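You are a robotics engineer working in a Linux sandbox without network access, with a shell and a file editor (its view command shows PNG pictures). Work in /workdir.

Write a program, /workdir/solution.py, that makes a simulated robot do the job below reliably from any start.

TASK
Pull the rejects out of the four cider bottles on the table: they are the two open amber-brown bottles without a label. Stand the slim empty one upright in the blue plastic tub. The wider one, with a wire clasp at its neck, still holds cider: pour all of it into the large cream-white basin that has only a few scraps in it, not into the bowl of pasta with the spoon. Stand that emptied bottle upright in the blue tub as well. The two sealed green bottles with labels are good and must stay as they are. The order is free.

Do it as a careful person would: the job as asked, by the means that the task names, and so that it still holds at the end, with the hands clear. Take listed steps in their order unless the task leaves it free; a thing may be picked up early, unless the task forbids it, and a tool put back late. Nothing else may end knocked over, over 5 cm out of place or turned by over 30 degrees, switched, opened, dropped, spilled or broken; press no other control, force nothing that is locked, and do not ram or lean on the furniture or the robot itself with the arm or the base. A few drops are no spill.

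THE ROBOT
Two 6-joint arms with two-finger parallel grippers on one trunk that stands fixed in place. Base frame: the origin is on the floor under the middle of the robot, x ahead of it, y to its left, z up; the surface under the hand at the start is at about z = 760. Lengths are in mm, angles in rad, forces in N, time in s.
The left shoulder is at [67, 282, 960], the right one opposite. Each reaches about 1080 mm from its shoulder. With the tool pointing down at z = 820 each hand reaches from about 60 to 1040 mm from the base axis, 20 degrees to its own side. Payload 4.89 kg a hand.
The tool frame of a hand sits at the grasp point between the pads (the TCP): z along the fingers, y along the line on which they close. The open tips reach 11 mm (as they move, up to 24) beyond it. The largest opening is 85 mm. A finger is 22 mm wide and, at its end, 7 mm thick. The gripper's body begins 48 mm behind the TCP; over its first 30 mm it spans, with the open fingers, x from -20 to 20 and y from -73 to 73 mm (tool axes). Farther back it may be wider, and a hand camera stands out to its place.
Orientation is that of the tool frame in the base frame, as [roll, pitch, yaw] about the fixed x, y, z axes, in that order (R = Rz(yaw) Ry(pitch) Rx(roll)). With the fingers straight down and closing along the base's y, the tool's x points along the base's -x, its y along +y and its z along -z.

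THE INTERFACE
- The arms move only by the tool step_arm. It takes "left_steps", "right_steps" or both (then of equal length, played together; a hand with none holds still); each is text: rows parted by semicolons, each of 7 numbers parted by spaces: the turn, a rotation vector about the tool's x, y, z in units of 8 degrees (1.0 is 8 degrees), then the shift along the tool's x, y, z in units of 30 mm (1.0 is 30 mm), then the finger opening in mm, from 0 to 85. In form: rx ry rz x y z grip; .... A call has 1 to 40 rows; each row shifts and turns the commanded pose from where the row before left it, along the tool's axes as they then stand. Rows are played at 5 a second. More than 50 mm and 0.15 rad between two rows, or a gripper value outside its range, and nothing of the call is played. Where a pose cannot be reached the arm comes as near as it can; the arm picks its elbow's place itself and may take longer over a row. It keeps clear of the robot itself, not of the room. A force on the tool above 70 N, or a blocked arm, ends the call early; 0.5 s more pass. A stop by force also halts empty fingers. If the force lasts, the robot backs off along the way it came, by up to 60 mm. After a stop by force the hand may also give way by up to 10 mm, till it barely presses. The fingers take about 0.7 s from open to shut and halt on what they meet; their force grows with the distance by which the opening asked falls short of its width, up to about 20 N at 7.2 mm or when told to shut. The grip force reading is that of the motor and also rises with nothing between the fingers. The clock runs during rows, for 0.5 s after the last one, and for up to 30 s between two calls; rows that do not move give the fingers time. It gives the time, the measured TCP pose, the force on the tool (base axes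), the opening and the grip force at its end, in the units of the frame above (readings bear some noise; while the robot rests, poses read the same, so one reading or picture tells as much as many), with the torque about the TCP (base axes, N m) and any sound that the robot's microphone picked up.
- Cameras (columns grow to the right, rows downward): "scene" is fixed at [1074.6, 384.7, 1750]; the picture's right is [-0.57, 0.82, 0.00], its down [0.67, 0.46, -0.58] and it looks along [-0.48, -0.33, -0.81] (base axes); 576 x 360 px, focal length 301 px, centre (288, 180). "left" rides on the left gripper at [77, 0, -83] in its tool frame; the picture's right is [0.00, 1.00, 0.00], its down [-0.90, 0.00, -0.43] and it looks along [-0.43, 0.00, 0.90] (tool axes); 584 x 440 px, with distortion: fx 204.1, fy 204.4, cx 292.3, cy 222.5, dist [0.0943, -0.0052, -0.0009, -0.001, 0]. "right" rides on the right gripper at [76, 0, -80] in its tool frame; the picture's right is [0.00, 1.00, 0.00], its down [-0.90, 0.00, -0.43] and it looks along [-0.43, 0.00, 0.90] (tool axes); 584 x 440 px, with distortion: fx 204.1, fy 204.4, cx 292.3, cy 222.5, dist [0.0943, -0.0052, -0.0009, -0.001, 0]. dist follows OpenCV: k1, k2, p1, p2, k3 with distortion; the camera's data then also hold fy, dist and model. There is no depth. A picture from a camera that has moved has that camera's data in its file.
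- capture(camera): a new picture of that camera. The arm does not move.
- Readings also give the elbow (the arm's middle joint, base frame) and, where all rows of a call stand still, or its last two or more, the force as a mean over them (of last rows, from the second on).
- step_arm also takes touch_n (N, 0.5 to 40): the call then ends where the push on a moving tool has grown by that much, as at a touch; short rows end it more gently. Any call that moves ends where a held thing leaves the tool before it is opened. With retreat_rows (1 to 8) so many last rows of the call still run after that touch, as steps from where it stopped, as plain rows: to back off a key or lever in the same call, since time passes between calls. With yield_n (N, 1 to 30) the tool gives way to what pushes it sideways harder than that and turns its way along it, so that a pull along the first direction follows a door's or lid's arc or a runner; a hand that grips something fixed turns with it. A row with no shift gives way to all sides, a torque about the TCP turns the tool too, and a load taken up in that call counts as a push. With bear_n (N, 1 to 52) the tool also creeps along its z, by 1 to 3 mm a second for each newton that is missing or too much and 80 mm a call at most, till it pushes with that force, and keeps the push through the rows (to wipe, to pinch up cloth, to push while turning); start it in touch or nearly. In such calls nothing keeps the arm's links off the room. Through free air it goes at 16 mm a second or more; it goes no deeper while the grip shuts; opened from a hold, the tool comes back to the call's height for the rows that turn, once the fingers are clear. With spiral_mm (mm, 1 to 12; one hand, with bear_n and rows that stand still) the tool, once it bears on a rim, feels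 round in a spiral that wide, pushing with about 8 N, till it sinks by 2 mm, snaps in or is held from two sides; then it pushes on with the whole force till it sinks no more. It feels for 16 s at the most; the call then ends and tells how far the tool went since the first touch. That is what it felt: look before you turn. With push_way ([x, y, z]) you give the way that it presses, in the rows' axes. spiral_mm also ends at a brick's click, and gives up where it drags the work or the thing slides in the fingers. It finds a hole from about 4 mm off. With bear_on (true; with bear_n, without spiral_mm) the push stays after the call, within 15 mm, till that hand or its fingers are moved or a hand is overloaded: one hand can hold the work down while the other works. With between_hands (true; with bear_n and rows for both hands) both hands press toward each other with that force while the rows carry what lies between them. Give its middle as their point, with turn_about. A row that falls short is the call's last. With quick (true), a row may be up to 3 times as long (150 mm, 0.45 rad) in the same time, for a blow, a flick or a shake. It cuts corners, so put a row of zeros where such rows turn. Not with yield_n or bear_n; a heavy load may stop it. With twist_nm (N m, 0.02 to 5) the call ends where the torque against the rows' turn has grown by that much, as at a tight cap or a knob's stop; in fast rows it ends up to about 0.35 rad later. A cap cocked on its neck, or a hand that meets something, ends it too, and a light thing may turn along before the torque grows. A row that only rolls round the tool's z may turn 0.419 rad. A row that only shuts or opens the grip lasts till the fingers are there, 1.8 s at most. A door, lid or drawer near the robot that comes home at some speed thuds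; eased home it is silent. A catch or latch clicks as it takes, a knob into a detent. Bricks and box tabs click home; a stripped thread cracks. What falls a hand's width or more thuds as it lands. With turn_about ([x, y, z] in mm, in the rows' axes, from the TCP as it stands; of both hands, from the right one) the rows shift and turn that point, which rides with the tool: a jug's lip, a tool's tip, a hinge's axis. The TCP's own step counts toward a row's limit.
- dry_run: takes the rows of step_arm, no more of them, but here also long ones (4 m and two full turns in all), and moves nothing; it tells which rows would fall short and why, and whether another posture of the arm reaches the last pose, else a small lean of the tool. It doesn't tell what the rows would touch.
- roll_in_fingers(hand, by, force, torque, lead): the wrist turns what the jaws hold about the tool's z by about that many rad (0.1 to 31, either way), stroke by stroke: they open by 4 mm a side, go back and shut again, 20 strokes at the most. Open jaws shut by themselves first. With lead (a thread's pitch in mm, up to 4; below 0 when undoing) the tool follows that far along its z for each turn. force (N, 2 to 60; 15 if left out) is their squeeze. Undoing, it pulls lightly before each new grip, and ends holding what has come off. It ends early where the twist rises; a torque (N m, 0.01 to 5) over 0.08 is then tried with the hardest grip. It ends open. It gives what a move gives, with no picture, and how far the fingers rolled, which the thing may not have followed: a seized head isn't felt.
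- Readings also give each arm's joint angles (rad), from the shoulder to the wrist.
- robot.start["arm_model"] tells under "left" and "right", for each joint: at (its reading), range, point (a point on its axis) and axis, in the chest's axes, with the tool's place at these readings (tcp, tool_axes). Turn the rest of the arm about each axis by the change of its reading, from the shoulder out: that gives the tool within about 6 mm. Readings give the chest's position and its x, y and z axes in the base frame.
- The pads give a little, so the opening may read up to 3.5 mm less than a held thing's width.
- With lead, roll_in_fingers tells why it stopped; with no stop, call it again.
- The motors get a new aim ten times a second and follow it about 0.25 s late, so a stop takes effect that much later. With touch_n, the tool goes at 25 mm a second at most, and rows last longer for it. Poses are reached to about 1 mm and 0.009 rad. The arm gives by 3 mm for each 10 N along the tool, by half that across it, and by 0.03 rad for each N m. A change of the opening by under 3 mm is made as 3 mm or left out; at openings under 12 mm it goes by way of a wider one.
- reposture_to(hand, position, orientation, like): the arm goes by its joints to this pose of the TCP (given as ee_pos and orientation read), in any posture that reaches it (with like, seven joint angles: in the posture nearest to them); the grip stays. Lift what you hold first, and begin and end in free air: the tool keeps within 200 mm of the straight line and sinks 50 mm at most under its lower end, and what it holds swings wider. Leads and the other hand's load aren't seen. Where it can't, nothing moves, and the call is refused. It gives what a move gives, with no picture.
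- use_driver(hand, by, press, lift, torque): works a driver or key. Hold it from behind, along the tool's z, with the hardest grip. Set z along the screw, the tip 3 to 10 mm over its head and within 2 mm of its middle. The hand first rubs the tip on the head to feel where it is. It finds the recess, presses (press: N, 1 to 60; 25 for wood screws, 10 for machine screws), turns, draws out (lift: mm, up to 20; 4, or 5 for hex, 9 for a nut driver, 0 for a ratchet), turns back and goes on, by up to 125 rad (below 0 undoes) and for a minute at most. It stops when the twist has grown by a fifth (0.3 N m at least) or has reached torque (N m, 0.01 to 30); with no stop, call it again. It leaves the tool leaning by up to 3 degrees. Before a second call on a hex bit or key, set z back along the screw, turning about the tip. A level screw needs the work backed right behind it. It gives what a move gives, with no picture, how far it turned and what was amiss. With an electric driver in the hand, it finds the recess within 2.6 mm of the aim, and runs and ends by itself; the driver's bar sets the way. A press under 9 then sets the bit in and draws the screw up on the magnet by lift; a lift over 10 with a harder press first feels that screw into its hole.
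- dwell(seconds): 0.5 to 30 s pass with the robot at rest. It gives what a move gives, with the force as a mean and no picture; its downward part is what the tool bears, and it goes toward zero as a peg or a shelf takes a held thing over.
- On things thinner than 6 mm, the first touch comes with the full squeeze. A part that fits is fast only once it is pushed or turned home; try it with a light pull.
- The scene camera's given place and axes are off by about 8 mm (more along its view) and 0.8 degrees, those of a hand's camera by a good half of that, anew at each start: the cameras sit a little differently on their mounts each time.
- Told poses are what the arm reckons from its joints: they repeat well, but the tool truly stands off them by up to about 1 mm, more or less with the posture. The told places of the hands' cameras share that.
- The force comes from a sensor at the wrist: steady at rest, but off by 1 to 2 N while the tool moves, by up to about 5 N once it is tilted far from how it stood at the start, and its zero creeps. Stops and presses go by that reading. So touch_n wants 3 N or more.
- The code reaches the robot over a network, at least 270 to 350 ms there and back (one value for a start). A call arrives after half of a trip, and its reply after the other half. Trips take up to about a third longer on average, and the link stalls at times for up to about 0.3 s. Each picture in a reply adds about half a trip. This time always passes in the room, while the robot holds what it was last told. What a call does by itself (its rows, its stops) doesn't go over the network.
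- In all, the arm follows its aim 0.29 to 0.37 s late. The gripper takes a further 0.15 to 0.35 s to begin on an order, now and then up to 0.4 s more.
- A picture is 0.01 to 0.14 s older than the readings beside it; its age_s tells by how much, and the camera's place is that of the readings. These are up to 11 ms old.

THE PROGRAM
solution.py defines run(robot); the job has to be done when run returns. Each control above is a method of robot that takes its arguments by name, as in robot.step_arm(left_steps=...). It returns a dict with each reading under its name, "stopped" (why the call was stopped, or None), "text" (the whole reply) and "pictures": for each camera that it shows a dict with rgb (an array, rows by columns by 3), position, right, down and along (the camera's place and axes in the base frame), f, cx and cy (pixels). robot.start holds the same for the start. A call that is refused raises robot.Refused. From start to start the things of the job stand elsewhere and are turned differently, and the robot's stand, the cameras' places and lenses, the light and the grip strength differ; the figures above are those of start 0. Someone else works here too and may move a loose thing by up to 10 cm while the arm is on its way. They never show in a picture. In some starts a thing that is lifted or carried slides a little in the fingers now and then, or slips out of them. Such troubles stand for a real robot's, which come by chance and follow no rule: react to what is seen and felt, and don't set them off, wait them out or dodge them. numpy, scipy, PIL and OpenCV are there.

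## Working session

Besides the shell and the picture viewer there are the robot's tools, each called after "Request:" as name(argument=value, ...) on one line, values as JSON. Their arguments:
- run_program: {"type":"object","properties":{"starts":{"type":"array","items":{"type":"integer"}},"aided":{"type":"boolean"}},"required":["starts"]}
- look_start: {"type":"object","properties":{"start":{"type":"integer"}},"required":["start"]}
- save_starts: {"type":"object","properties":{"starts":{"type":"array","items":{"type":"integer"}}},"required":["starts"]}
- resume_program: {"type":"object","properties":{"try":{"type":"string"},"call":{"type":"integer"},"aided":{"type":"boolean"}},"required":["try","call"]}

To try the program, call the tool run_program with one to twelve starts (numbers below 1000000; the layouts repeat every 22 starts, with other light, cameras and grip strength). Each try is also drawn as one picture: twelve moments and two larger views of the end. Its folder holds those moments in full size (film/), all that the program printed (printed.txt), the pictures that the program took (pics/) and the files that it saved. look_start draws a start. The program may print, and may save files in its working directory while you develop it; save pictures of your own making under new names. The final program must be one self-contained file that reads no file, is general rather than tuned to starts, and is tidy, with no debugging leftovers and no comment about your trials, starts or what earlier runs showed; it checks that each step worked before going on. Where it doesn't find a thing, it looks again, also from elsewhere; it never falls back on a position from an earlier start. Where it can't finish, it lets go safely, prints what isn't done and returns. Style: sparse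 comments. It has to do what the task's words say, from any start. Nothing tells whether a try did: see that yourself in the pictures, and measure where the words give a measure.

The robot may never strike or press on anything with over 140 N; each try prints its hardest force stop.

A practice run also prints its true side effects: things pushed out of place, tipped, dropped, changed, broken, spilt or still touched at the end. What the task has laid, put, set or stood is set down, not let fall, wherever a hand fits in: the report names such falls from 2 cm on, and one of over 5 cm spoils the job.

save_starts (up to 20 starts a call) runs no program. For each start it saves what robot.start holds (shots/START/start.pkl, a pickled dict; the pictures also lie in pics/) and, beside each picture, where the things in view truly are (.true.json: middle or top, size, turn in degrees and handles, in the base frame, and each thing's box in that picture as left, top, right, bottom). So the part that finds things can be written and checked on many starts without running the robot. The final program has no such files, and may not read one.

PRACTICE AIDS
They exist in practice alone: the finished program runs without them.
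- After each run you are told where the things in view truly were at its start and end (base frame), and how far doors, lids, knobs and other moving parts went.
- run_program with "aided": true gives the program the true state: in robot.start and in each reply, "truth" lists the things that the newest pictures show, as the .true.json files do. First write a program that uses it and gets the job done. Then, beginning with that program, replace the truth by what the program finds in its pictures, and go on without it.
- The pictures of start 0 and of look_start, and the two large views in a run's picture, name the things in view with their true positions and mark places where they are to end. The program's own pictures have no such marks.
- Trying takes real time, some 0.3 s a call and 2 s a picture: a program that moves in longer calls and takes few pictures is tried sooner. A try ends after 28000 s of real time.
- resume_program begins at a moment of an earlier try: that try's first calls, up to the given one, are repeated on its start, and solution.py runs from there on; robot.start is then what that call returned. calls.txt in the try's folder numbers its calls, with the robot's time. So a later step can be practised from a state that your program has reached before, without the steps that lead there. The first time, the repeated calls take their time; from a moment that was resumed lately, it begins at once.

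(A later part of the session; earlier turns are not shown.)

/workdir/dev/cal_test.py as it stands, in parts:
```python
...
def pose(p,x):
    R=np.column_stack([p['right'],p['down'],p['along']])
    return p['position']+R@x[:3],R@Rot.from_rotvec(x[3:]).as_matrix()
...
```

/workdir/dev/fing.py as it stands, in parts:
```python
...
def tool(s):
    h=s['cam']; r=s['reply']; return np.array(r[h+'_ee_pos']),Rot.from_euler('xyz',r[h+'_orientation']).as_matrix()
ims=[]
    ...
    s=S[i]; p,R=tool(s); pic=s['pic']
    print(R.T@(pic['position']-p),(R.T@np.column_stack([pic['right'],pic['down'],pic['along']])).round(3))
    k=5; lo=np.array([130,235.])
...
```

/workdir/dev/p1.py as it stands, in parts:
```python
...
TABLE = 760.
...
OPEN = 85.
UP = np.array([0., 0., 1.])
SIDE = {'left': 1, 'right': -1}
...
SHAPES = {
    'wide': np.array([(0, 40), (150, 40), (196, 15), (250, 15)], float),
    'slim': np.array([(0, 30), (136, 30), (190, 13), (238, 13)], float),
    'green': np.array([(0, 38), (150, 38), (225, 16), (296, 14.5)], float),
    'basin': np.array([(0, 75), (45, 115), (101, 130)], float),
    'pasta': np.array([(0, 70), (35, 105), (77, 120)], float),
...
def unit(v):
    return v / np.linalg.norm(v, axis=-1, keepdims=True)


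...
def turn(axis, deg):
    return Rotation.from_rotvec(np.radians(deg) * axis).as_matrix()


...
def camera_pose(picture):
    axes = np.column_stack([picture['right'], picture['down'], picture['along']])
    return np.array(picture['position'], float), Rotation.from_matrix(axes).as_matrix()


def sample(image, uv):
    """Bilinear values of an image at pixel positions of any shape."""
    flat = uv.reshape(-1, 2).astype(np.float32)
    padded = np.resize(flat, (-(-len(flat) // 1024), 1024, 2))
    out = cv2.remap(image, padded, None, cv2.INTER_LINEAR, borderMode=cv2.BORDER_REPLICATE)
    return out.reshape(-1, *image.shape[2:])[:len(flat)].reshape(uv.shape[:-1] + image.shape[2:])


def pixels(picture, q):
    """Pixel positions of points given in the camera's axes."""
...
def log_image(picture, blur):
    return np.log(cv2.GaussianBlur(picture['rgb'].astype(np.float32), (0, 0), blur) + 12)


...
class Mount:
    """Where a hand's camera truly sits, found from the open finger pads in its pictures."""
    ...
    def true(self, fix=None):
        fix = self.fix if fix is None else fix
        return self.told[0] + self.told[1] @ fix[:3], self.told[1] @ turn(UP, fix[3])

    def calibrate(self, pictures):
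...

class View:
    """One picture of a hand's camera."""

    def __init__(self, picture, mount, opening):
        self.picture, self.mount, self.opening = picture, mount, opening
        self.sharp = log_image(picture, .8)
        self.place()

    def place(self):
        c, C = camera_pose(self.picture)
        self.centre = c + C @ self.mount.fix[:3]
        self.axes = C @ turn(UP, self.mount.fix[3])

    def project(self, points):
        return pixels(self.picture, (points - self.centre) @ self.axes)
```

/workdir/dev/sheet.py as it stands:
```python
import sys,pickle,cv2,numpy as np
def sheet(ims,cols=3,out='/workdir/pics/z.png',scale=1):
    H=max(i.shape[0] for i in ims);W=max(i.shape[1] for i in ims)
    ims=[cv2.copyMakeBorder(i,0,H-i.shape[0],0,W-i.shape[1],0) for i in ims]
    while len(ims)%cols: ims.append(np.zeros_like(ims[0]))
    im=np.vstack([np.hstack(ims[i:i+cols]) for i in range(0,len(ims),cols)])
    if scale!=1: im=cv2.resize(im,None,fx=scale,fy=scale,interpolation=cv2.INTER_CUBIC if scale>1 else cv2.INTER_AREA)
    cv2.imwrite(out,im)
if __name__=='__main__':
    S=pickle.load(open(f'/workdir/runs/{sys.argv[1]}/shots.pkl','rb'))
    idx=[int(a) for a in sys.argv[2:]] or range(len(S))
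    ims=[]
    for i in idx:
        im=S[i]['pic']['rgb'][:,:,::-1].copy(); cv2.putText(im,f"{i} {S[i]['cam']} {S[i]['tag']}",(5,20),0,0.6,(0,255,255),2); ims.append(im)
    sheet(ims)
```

View /workdir/pics/z.png

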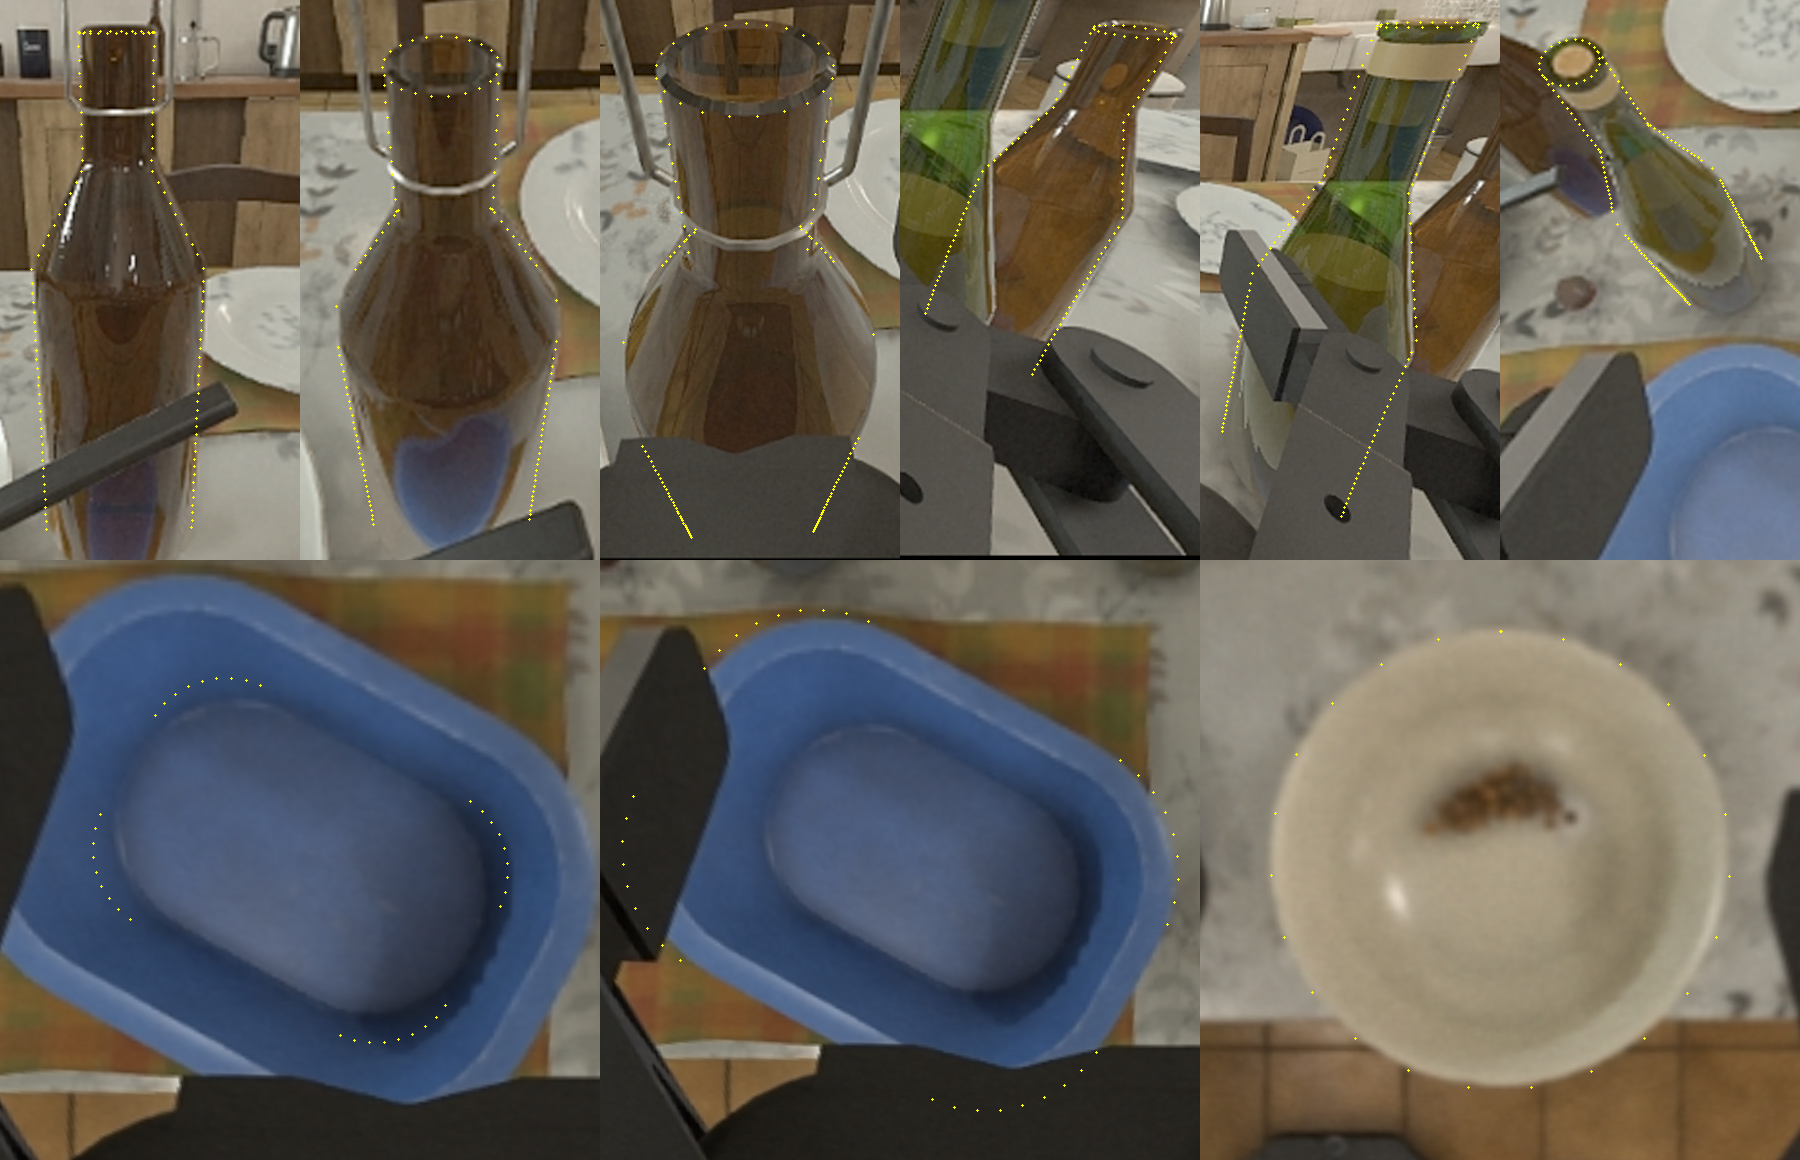

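```bash
cd /workdir/dev && cat >> p1.py <<'E'
E
python3 - <<'E'
s=open('/workdir/dev/p1.py').read()
a=s.index("class View")
s=s[:a]+'''class View:
    """One picture of a hand's camera, with the parts that show the robot masked out."""

    def __init__(self, picture, mount, opening=OPEN, other_arm=None):
        self.picture = picture
        c, C = camera_pose(picture)
        self.centre = c + C @ mount.fix[:3]
        self.axes = C @ turn(UP, mount.fix[3])
        self.sharp = log_image(picture, .8)
        self.clear = np.zeros(self.sharp.shape[:2], np.float32)
        self.clear[3:-3, 3:-3] = 1
        self.mask_gripper(mount, opening)
        if other_arm is not None:
            self.mask_balls(*other_arm)
        self.tints = self.classify()

    def project(self, points):
        return pixels(self.picture, (points - self.centre) @ self.axes)

    def mask_gripper(self, mount, opening):
        y, tip = opening / 2, 12 + .25 * (OPEN - opening)
        half = np.array([(14, 0, -48), (14, 17, -48), (6, 28, -48), (20, y - 12, -48), (-11, y - 1, tip - 38),
                         (-11, y - 1, tip), (11, y - 1, tip), (11, y + 10, tip), (16, y + 20, tip - 28),
                         (18, y + 60, tip - 45), (0, 130, -75), (0, 0, -78)])
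        c, C = mount.true()
        for s in (1, -1):
            cv2.fillPoly(self.clear, [pixels(self.picture, (half * (1, s, 1) - c) @ C).round().astype(np.int32)], 0)

    def mask_balls(self, centres, radii):
        for q, r in zip((centres - self.centre) @ self.axes, radii):
            if q[2] > 60:
                middle, edge = pixels(self.picture, np.array([q, q + (r + 10) * unit(q * (1, 1, 0))]))
                size = np.linalg.norm(edge - middle)
                cv2.circle(self.clear, tuple(int(v) for v in middle), int(size), 0, -1)

    def classify(self):
        """Soft colour classes, judged against the neutral tablecloth."""
        uv = self.project(np.array(list(product(range(520, 1300, 15), range(-700, 800, 15), [TABLE]))))
        cloth = sample(self.sharp, uv)[sample(self.clear, uv) > .99]
        if len(cloth) < 50:
            cloth = self.sharp[self.clear > 0]
        cloth = cloth[np.ptp(cloth, axis=1) <= np.percentile(np.ptp(cloth, axis=1), 55)]
        r, g, b = np.moveaxis(self.sharp - np.median(cloth, 0), -1, 0)
        self.rel = np.stack([g, r - g, g - b], -1)
        return {}

'''
open('/workdir/dev/p1.py','w').write(s)
E
cat > t_col.py <<'E'
exec(open('p1.py').read())
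import pickle,json,os
from sheet import sheet
sh={'cider bottle':'green','empty bottle':'slim','pomace basin':'basin','table cider bottle':'wide','washing up bowl':'tub'}
DATA=[]
for s in range(40):
    st=pickle.load(open(f'../shots/{s}/start.pkl','rb')); T={}
    for c in ('scene','left','right'):
        for o in json.load(open(f'../shots/{s}/pics/000_{c}.true.json'))['things']:
            if o['name'] in sh: T[tuple(o['centre'])]=(sh[o['name']],np.array(o['centre'][:2]),o['yaw'])
    fx={}
    for h in SIDE:
        m=Mount(st,h); m.calibrate([st['pictures'][h]]); fx[h]=m.fix
    DATA.append(dict(s=s,truth=list(T.values()),fix=fx))
pickle.dump(DATA,open('data.pkl','wb'))
acc={k:[] for k in ('green','slim','wide','basin','tub','cloth','mat')}; ims=[]
rng=np.random.default_rng(0)
for d in DATA:
    st=pickle.load(open(f'../shots/{d["s"]}/start.pkl','rb'))
    for h in SIDE:
        m=Mount(st,h); m.fix=d['fix'][h]; v=View(st['pictures'][h],m)
        if d['s']<3:
            im=v.picture['rgb'][:,:,::-1].copy(); im[v.clear==0,2]=110; ims.append(im)
        for k,xy,yaw in d['truth']:
            if k in('green','slim','wide'):
                hh=rng.uniform(110,230,60); r=np.interp(hh,*SHAPES[k].T)*.6
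                P=np.column_stack([xy+rng.uniform(-1,1,(60,2))*r[:,None]*.7,hh+760])
            else: P=np.column_stack([xy+rng.uniform(-1,1,(60,2))*(90 if k=='basin' else 70),np.full(60,855)])
            uv=v.project(P); ok=sample(v.clear,uv)>.99; acc[k].append(sample(v.rel,uv)[ok])
        for k,P in (('cloth',np.column_stack([rng.uniform(560,780,60),rng.uniform(-800,-620,60),np.full(60,760)])),('mat',np.column_stack([rng.uniform(1070,1100,60),rng.uniform(-80,130,60),np.full(60,760)]))):
            uv=v.project(P); ok=sample(v.clear,uv)>.99; acc[k].append(sample(v.rel,uv)[ok])
for k,a in acc.items():
    a=np.vstack(a); print(k,len(a)); print(np.percentile(a,[5,15,50,85,95],axis=0).T.round(2))
sheet(ims,3)
E
python3 t_col.py
```

```text
green 4367
[[-1.23 -1.16 -0.99 -0.81 -0.68]
 [-0.3  -0.14  0.09  0.12  0.14]
 [ 0.23  0.37  0.7   0.88  0.95]]
slim 2052
[[-1.43 -1.37 -1.2  -1.09 -1.03]
 [ 0.27  0.33  0.38  0.42  0.45]
 [ 0.29  0.36  0.5   0.65  0.71]]
wide 1706
[[-1.58 -1.48 -1.35 -1.18 -0.87]
 [ 0.12  0.21  0.29  0.35  0.37]
 [ 0.07  0.15  0.24  0.33  0.37]]
basin 3655
[[-0.52 -0.2  -0.01  0.09  0.15]
 [ 0.03  0.04  0.05  0.07  0.15]
 [ 0.06  0.08  0.11  0.13  0.21]]
tub 4549
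[[-0.86 -0.77 -0.64 -0.52 -0.46]
 [-0.32 -0.29 -0.23 -0.18 -0.16]
 [-0.45 -0.43 -0.39 -0.36 -0.34]]
cloth 2385
[[-0.03  0.01  0.07  0.16  0.22]
 [-0.01 -0.    0.    0.01  0.02]
 [-0.02 -0.01  0.    0.01  0.02]]
mat 3945
[[-1.19 -1.06 -0.57  0.07  0.16]
 [-0.02 -0.    0.14  0.33  0.39]
 [-0.02  0.    0.36  0.5   0.81]]
```

View /workdir/pics/z.png

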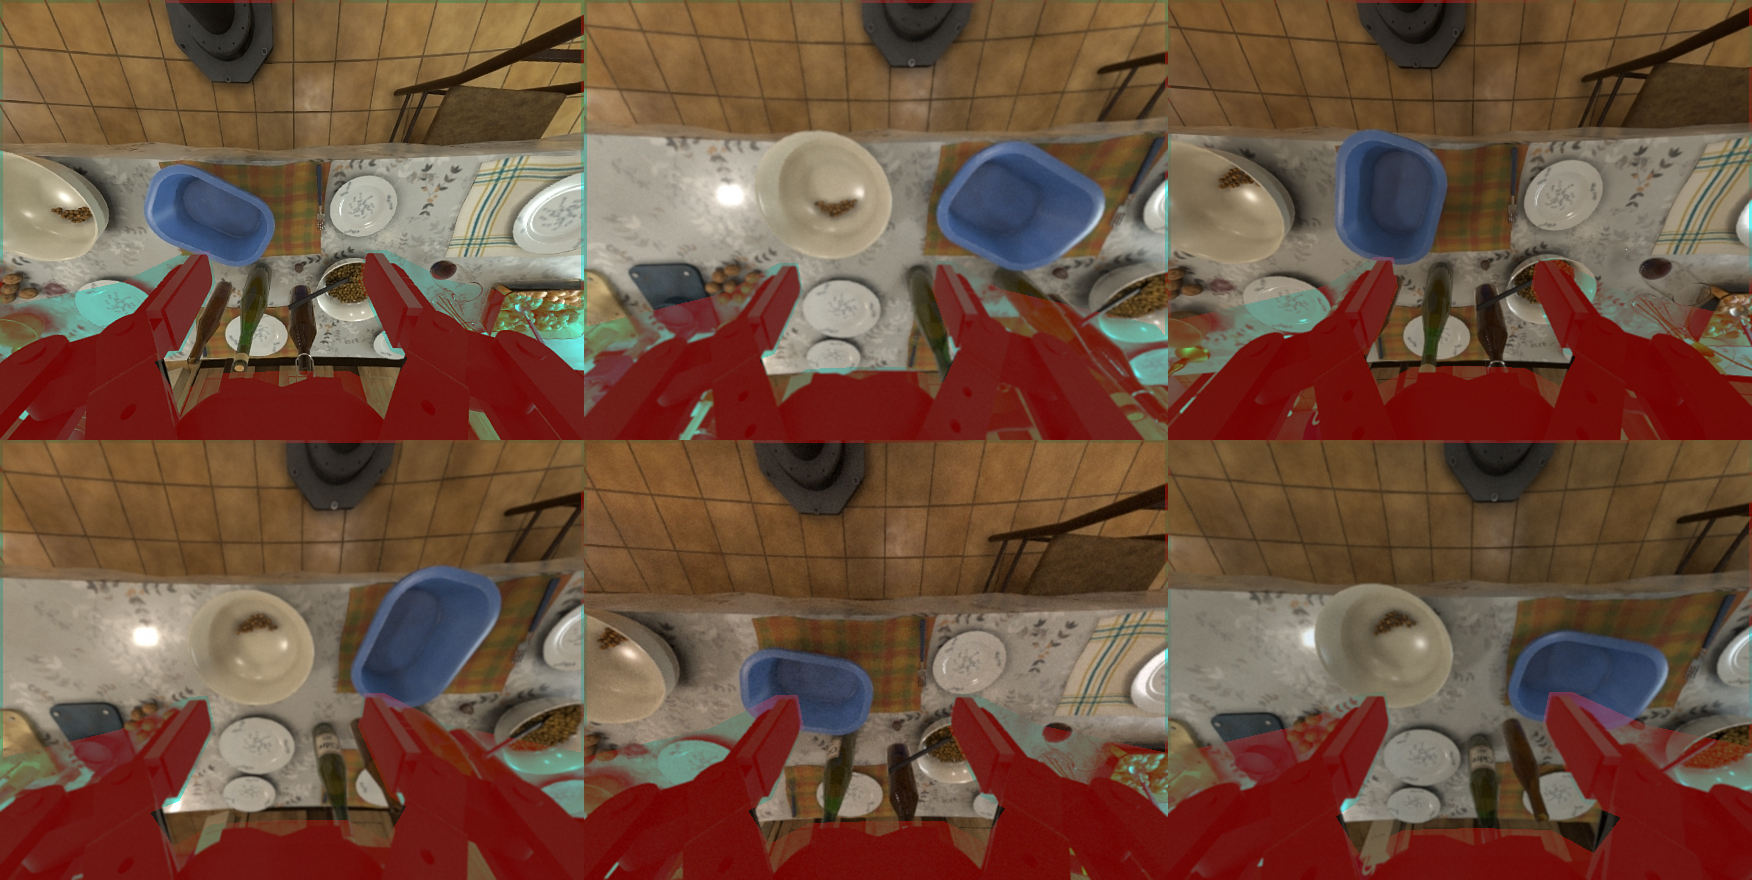

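```bash
cd /workdir/dev && cat > p1.py <<'E'
"""Pour out the clasp bottle and stand both amber bottles in the tub. Lengths in mm, angles in degrees."""
from dataclasses import dataclass, replace
from itertools import product

import cv2
import numpy as np
from scipy.optimize import minimize
from scipy.spatial.transform import Rotation

TABLE = 760.
TUB_FLOOR = 766.
TUB_RIM = 852.
TUB_HALF = np.array([150., 110.])
TUB_CORNER = 82.
OPEN = 85.
UP = np.array([0., 0., 1.])
SIDE = {'left': 1, 'right': -1}
OTHER = {'left': 'right', 'right': 'left'}

# Outlines of the round things as (height, radius), and the spoon's handle as (height, distance from its bowl's axis).
SHAPES = {
    'wide': np.array([(0, 40), (150, 40), (195, 15), (250, 15)], float),
    'slim': np.array([(0, 30), (134, 30), (190, 13), (238, 13)], float),
    'green': np.array([(0, 38), (148, 38), (225, 15.5), (296, 14.5)], float),
    'basin': np.array([(0, 85), (45, 120), (101, 130)], float),
    'pasta': np.array([(0, 80), (35, 110), (77, 120)], float),
    'spoon': np.array([(77, 105), (117, 204)], float),
}
BOTTLES = ('wide', 'slim', 'green')
TINT = {'wide': 'amber', 'slim': 'amber', 'green': 'green', 'basin': 'cream', 'pasta': 'brown', 'tub': 'blue',
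        'spoon': 'black'}


@dataclass
class Thing:
    kind: str
    foot: np.ndarray
    yaw: float = 0.
    score: float = 0.


# ---------------------------------------------------------------- geometry

def unit(v):
    return v / np.maximum(np.linalg.norm(v, axis=-1, keepdims=True), 1e-9)


def heading(deg):
    a = np.radians(deg)
    return np.stack([np.cos(a), np.sin(a), np.zeros_like(a)], -1)


def bearing(v):
    return float(np.degrees(np.arctan2(v[1], v[0])))


def apart(a, b):
    return float(np.hypot(*(a - b)[:2]))


def rise(x, low, high):
    return np.clip((x - low) / (high - low), 0, 1)


def turn(axis, deg):
    return Rotation.from_rotvec(np.multiply.outer(np.radians(deg), axis)).as_matrix()


def aim(yaw, pitch):
    """Tool frame that points along yaw and down by pitch, with its camera on top."""
    y = heading(yaw - 90.)
    z = turn(y, -pitch) @ heading(yaw)
    return np.column_stack([np.cross(y, z), y, z])


def tool_pose(reading, hand):
    return (np.array(reading[hand + '_ee_pos'], float),
            Rotation.from_euler('xyz', reading[hand + '_orientation']).as_matrix())


def climb(score, x, step):
    options = dict(initial_simplex=np.vstack([x, x + np.diag(step)]), xatol=.03, fatol=1e-4)
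    return minimize(lambda v: -score(v), x, method='Nelder-Mead', options=options).x


def span(half, step):
    return np.arange(-(half // step), half // step + .5) * step


# ---------------------------------------------------------------- cameras

def camera_pose(picture):
    axes = np.column_stack([picture['right'], picture['down'], picture['along']])
    return np.array(picture['position'], float), Rotation.from_matrix(axes).as_matrix()


def corrected(pose, fix):
    """A camera pose shifted along its own axes by fix[:3] and rolled by fix[3]."""
    return pose[0] + pose[1] @ fix[:3], pose[1] @ turn(UP, fix[3])


def pixels(picture, q):
    """Pixel positions of points given in the camera's axes."""
    k1, k2, p1, p2, k3 = picture.get('dist', np.zeros(5))
    depth = np.maximum(q[..., 2], 1.)
    x, y = np.clip(q[..., 0] / depth, -2, 2), np.clip(q[..., 1] / depth, -2, 2)
    s = x * x + y * y
    k = 1 + s * (k1 + s * (k2 + s * k3))
    u = picture['f'] * (x * k + 2 * p1 * x * y + p2 * (s + 2 * x * x)) + picture['cx']
    v = picture.get('fy', picture['f']) * (y * k + p1 * (s + 2 * y * y) + 2 * p2 * x * y) + picture['cy']
    return np.stack([u, v], -1) - .5


def sample(image, uv):
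    flat = uv.reshape(-1, 2).astype(np.float32)
    width = min(len(flat), 1024)
    block = np.resize(flat, (-(-len(flat) // width), width, 2))
    values = cv2.remap(image, block, None, cv2.INTER_LINEAR, borderMode=cv2.BORDER_REPLICATE)
    return values.reshape(-1, *image.shape[2:])[:len(flat)].reshape(uv.shape[:-1] + image.shape[2:])


def log_image(picture, blur):
    return np.log(cv2.GaussianBlur(picture['rgb'].astype(np.float32), (0, 0), blur) + 12)


def gripper_edges():
    """Points on the outline of the open pads and the palm in tool axes, a step outward, and a weight."""
    edges = []
    for s in (1, -1):
        y = s * OPEN / 2
        edges += [((-9.8, y, z), (0, -s, 0), 1.) for z in np.linspace(-23, 8, 12)]
        edges += [((x, y, 11), (0, -s, 0), 1.) for x in np.linspace(-7, 7, 8)]
        edges += [((9.6, y + s * d, 11), (1, 0, 0), 2.) for d in np.linspace(1.5, 5.5, 4)]
        edges += [((11.7, s * d, -48), (1, 0, 0), 1.) for d in np.linspace(8.5, 14, 5)]
        edges += [((9.5, s * 15.6, -48), (0, s, 0), 2.)]
    return [np.array(column, float) for column in zip(*edges)]


def told_mount(reading, hand):
    p, R = tool_pose(reading, hand)
    c, C = camera_pose(reading['pictures'][hand])
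    return R.T @ (c - p), R.T @ C


def calibrate_mount(mount, pictures):
    """The correction that lays the gripper's known outline over its own camera's pictures."""
    points, outward, weight = gripper_edges()

    def fit(fixes, images, gap):
        c, C = map(np.array, zip(*[corrected(mount, fix) for fix in fixes]))
        inner, outer = (pixels(pictures[0], (points + s * gap * outward - c[:, None]) @ C) for s in (-1, 1))
        steps = [np.tanh((sample(image, outer) - sample(image, inner)) / .5) for image in images]
        return np.mean(steps, 0) @ weight / weight.sum()

    soft, sharp = ([log_image(p, blur).max(-1) for p in pictures] for blur in (1.5, .8))
    grid = np.array(list(product(span(12, 1.2), span(12, 1.2), span(20, 2), [0.])))
    fix = grid[np.argmax(fit(grid, soft, 1.2))]
    for images, gap in ((soft, 1.), (sharp, .45)):
        fix = climb(lambda v: fit([v], images, gap)[0], fix, [gap, gap, 2 * gap, .5])
    return fix


class View:
    """A picture with its corrected pose, a mask of what the robot hides, and soft colour classes."""

    def __init__(self, picture, fix, mount=None, opening=OPEN, hidden_by=()):
        self.picture = picture
        self.centre, self.axes = corrected(camera_pose(picture), fix)
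        self.image = log_image(picture, .8)
        self.clear = np.zeros(self.image.shape[:2], np.float32)
        self.clear[3:-3, 3:-3] = 1
        if mount is not None:
            self.mask_gripper(corrected(mount, fix), opening)
        for balls in hidden_by:
            self.mask_balls(balls)
        self.tints = self.classify()

    def project(self, points):
        return pixels(self.picture, (points - self.centre) @ self.axes)

    def mask_gripper(self, mount, opening):
        y, tip = opening / 2, 12 + min(.25 * (OPEN - opening), 13)
        half = np.array([(14, 0, -48), (14, 17, -48), (2, 22, -48), (20, y - 16, -48), (-11, y - 1, tip - 38),
                         (-11, y - 1, tip), (11, y - 1, tip), (11, y + 9, tip), (14, y + 15, tip - 24),
                         (14, y + 38, tip - 50), (14, 95, -62), (0, 95, -80), (0, 0, -80)])
        for s in (1, -1):
            corners = pixels(self.picture, (half * (1, s, 1) - mount[0]) @ mount[1])
            cv2.fillPoly(self.clear, [corners.round().astype(np.int32)], 0)

    def mask_balls(self, balls):
        for q, r in zip((balls[:, :3] - self.centre) @ self.axes, balls[:, 3]):
            if q[2] > 80 and np.hypot(q[0], q[1]) < 1.8 * q[2]:
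                middle, edge = pixels(self.picture, np.array([q, q + (r + 6) * unit(q * (1, 1, 0))]))
                cv2.circle(self.clear, (int(middle[0]), int(middle[1])), int(np.linalg.norm(edge - middle)), 0, -1)

    def classify(self):
        """Colours are judged against the neutral tablecloth."""
        uv = self.project(np.array(list(product(range(520, 1300, 15), range(-700, 800, 15), [TABLE]))))
        cloth = sample(self.image, uv)[sample(self.clear, uv) > .99]
        if len(cloth) < 50:
            cloth = self.image[3:-3, 3:-3].reshape(-1, 3)
        cloth = cloth[cloth[:, 2] >= np.percentile(cloth[:, 2], 45)]
        r, g, b = np.moveaxis(self.image - np.median(cloth, 0), -1, 0)
        red, yellow = r - g, g - b
        return {
            'amber': rise(g, -.7, -1.) * rise(red, .11, .21),
            'green': rise(g, -.55, -.85) * rise(red, .22, .15) * rise(yellow, .1, .25),
            'blue': rise(yellow, -.1, -.28),
            'cream': rise(yellow, .04, .08) * rise(yellow, .3, .2) * rise(g, -.8, -.5),
            'brown': rise(yellow, .2, .4) * rise(red, .05, .15),
            'white': rise(g, -.55, -.3) * rise(abs(yellow), .2, .12),
            'black': rise(g, -.6, -1.) * rise(abs(red) + abs(yellow), .3, .15),
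        }


# ---------------------------------------------------------------- finding things

def bottle_outline(kind, feet, eye):
    """Points on a standing bottle's outline as seen from the eye, their normals, and which of them exist."""
    shape = SHAPES[kind]
    height = np.linspace(shape[1, 0] * .45, shape[-1, 0] - 4, 20)
    lean = np.arctan((np.interp(height - 1, *shape.T) - np.interp(height + 1, *shape.T)) / 2)
    height = np.r_[height, np.full(3, shape[1, 0]), np.full(7, shape[-1, 0])]
    lean = np.r_[lean, np.radians([6, 13, 20]), np.radians(np.linspace(10, 70, 7))]
    radius = np.interp(height, *shape.T)
    to_eye = eye - feet[:, None]
    cosine = (radius - np.tan(lean) * (to_eye[..., 2] - height)) / np.hypot(to_eye[..., 0], to_eye[..., 1]).clip(1)
    angle = np.degrees(np.arccos(cosine.clip(-1, 1)))
    facing = np.degrees(np.arctan2(to_eye[..., 1], to_eye[..., 0]))
    out = heading(np.hstack([facing + angle, facing - angle]))
    height, lean, radius = (np.tile(v, 2)[:, None] for v in (height, lean, radius))
    return (feet[:, None] + radius * out + height * UP, np.cos(lean) * out + np.sin(lean) * UP,
            np.tile(abs(cosine) < 1, 2))


def outline(kind, feet, yaws, eye):
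    if kind in BOTTLES:
        return bottle_outline(kind, feet, eye)
    if kind == 'tub':
        angles = np.r_[np.arange(10., 360, 20), np.repeat([90., 270.], 5), 0, 0, 180, 180]
        normals = heading(angles)
        centres = np.sign(normals.round(6))[:, :2] * (TUB_HALF - TUB_CORNER)
        centres[18:28, 0], centres[28:, 1] = np.tile(span(56, 28), 2), [-14, 14, -14, 14]
        points = np.c_[centres, np.full(len(angles), TUB_RIM - TABLE - 3)] + TUB_CORNER * normals
    elif kind == 'spoon':
        along = np.tile(np.linspace(*SHAPES['spoon'], 12), (2, 1))
        normals = heading(np.repeat([90., -90.], 12))
        points = np.outer(along[:, 0], UP) + np.outer(along[:, 1], heading(0.)) + 8 * normals
    else:
        normals = heading(np.arange(0., 360, 10))
        points = SHAPES[kind][-1, 0] * UP + (SHAPES[kind][-1, 1] - 1) * normals
    spin = turn(UP, -yaws)
    return feet[:, None] + points @ spin, normals @ spin, np.ones((len(feet), len(points)), bool)


def match(kind, feet, yaws, views, by_edges=False):
    """How well each candidate place fits: by its colour inside and not outside, or by crisp edges."""
    total, count = np.zeros(len(feet)), np.zeros(len(feet))
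    for view in views:
        points, normals, exists = outline(kind, feet, yaws, view.centre)
        if by_edges:
            inset = outset = np.linalg.norm(points - view.centre, axis=-1, keepdims=True) / view.picture['f']
        else:
            inset, outset = {'basin': (16, 12), 'pasta': (75, -18), 'tub': (10, 10), 'spoon': (8, 8)}.get(kind, (9, 6))
        inner, outer = view.project(points - inset * normals), view.project(points + outset * normals)
        seen = exists * sample(view.clear, inner) * sample(view.clear, outer)
        tint = view.tints[TINT[kind]]
        if by_edges:
            step = sample(view.image, outer) - sample(view.image, inner)
            chroma = np.linalg.norm(step - step.mean(-1, keepdims=True), axis=-1)
            value = np.tanh(np.hypot(step.mean(-1), 2.5 * chroma) / .4)
        elif kind == 'pasta':
            value = sample(tint, inner) * sample(view.tints['white'], outer)
        else:
            value = sample(tint, inner) - .8 * sample(tint, outer)
        total += (seen * value).sum(1)
        count += seen.sum(1)
    return total / (count + 12)


def best_of(kind, views, feet, yaws, by_edges=False):
    chunks = range(0, len(feet), 4000)
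    scores = np.concatenate([match(kind, feet[i:i + 4000], yaws[i:i + 4000], views, by_edges) for i in chunks])
    best = np.argmax(scores)
    return Thing(kind, feet[best], float(yaws[best]), float(scores[best]))


def candidates(middle, half, step, yaws=(0.,)):
    half = np.broadcast_to(half, 2)
    grid = np.stack(np.meshgrid(span(half[0], step), span(half[1], step), [0.], yaws), -1).reshape(-1, 4)
    return middle + grid[:, :3], grid[:, 3]


def refine(thing, views, within=7.):
    """Settle a roughly found thing on its edges; its score stays that of the colours."""
    turns = thing.kind in ('tub', 'spoon')
    yaws = thing.yaw + (span(4, 1) if turns else np.zeros(1))
    rough = best_of(thing.kind, views, *candidates(thing.foot, within, 1.4 if turns else .7, yaws), by_edges=True)

    def edges(v):
        return match(thing.kind, np.array([[v[0], v[1], thing.foot[2]]]), v[2:], views, True)[0]

    x, y, yaw = climb(edges, np.r_[rough.foot[:2], rough.yaw], [.5, .5, .5 * turns])
    return replace(thing, foot=np.array([x, y, thing.foot[2]]), yaw=float(yaw))


def find(kind, views, middle, half, avoid=(), yaws=None):
    """The best place for a thing of this kind within a box, apart from the things to avoid."""
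    step = 6. if kind in BOTTLES else 12.
    if yaws is None:
        yaws = np.arange(0., 180, 15) if kind == 'tub' else np.zeros(1)
    feet, turned = candidates(middle, half, step, yaws)
    free = np.ones(len(feet), bool)
    for other in avoid:
        free &= np.hypot(*(feet - other.foot)[:, :2].T) > 58
    rough = best_of(kind, views, feet[free], turned[free])
    yaws = rough.yaw + (span(10, 2.5) if kind == 'tub' else np.zeros(1))
    return refine(best_of(kind, views, *candidates(rough.foot, step, step / 4, yaws)), views)


def find_all(views):
    middle, half = np.array([860., 0., TABLE]), (400, 660)
    things = {kind: find(kind, views, middle, half) for kind in ('basin', 'pasta', 'tub')}
    bowl = things['pasta'].foot
    things['spoon'] = refine(best_of('spoon', views, *candidates(bowl, 8, 4, np.arange(0., 360, 2))), views, 3.)
    greens = []
    for name in ('green 1', 'green 2'):
        things[name] = find('green', views, middle, half, greens)
        greens.append(things[name])
    # The slim outline fits only the slim bottle well, while the wide one covers both.
    things['slim'] = find('slim', views, middle, half, greens)
    things['wide'] = find('wide', views, middle, half, greens + [things['slim']])
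    return things


def calibrate_scene(picture, things, hidden_by):
    """The correction that lays the things found by the hands over the scene camera's picture."""
    view = View(picture, np.zeros(4), hidden_by=hidden_by)

    def fit(fix, by_edges):
        view.centre, view.axes = corrected(camera_pose(picture), fix)
        return sum(match(t.kind, t.foot[None], np.array([t.yaw]), [view], by_edges)[0] for t in things)

    fix = max((np.array([x, y, 0, 0]) for x, y in product(span(48, 8), span(48, 8))), key=lambda v: fit(v, False))
    for by_edges in (False, True):
        fix = climb(lambda v: fit(v, by_edges) - (v[2] / 80) ** 2 - (v[3] / 8) ** 2, fix, [3, 3, 6, .4])
    return fix

E
cat > t_det.py <<'E'
exec(open('p1.py').read())
import pickle,time
from sheet import sheet
DATA=pickle.load(open('data.pkl','rb'))
st=pickle.load(open('../shots/0/start.pkl','rb'))
S=pickle.load(open('../runs/005_start0/shots.pkl','rb'))
M={h:told_mount(st,h) for h in SIDE}
FX={'left':calibrate_mount(M['left'],[S[i]['pic'] for i in (0,2)]),'right':calibrate_mount(M['right'],[S[1]['pic'],st['pictures']['right']])}
V={i:View(s['pic'],FX[s['cam']],M[s['cam']]) for i,s in enumerate(S) if s['cam']!='scene'}
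V0=[View(st['pictures'][h],FX[h],M[h]) for h in SIDE]
t=time.time(); T=find_all(V0+[V[0],V[1],V[2]]); print(time.time()-t)
for k,v in T.items(): print(k,v.foot.round(1),round(v.yaw,1),round(v.score,2))
for i in (5,6,7,8,9,10):
    t=find('wide',[V[i]],T['wide'].foot,120); print(i,t.foot.round(1),round(t.score,2))
for I in ((7,8),(7,9)):
    t=find('wide',[V[i] for i in I],T['wide'].foot,20); print(I,t.foot.round(1),round(t.score,2))
t=time.time(); fs=calibrate_scene(st['pictures']['scene'],list(T.values()),[]); print(fs,time.time()-t)
for i in (11,23,29):
    v=View(S[i]['pic'],fs)
    for k in ('basin','tub'):
        t=find(k,[v],T[k].foot,130); print(i,k,t.foot.round(1),round(t.yaw,1),round(t.score,2))
ims=[]
for v in (V[0],V[7]):
    im=v.picture['rgb'][:,:,::-1].copy(); im[v.clear==0,2]=110; ims.append(im)
    for a in (('blue','green','amber'),('cream','black','brown')): ims.append((np.stack([v.tints[k] for k in a],-1)*255).astype(np.uint8))
sheet(ims,3)
E
python3 t_det.py
```

```text
11.881741523742676
basin [ 587.1 -269.   760. ] 0.0 0.58
pasta [871.8 454.7 760. ] 0.0 0.63
tub [618.1 110.4 760. ] 61.9 0.91
spoon [875.9 463.9 760. ] 278.4 0.22
green 1 [847.7 200.  760. ] 0.0 0.47
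green 2 [844.9 -48.6 760. ] 0.0 0.42
slim [914.2  69.7 760. ] 0.0 0.69
wide [945.8 336.4 760. ] 0.0 0.61
5 [949.5 334.8 760. ] 0.73
6 [944.6 335.5 760. ] 0.61
7 [945.2 336.2 760. ] 0.65
8 [945.1 336.3 760. ] 0.48
9 [935.9 333.2 760. ] 0.6
10 [946.9 337.3 760. ] 0.66
(7, 8) [945.1 336.3 760. ] 0.64
(7, 9) [936.4 329.1 760. ] 0.58
[-6.60940102 15.64239895  9.88436937 -0.15936349] 0.9098658561706543
11 basin [ 583.4 -271.9  760. ] 0.0 0.58
11 tub [617.6 109.2 760. ] 60.1 0.72
23 basin [ 580.3 -274.7  760. ] 0.0 0.47
23 tub [617.4 109.4 760. ] 60.3 0.72
29 basin [ 598.5 -260.   760. ] 0.0 0.52
29 tub [617.4 109.4 760. ] 60.3 0.73
```

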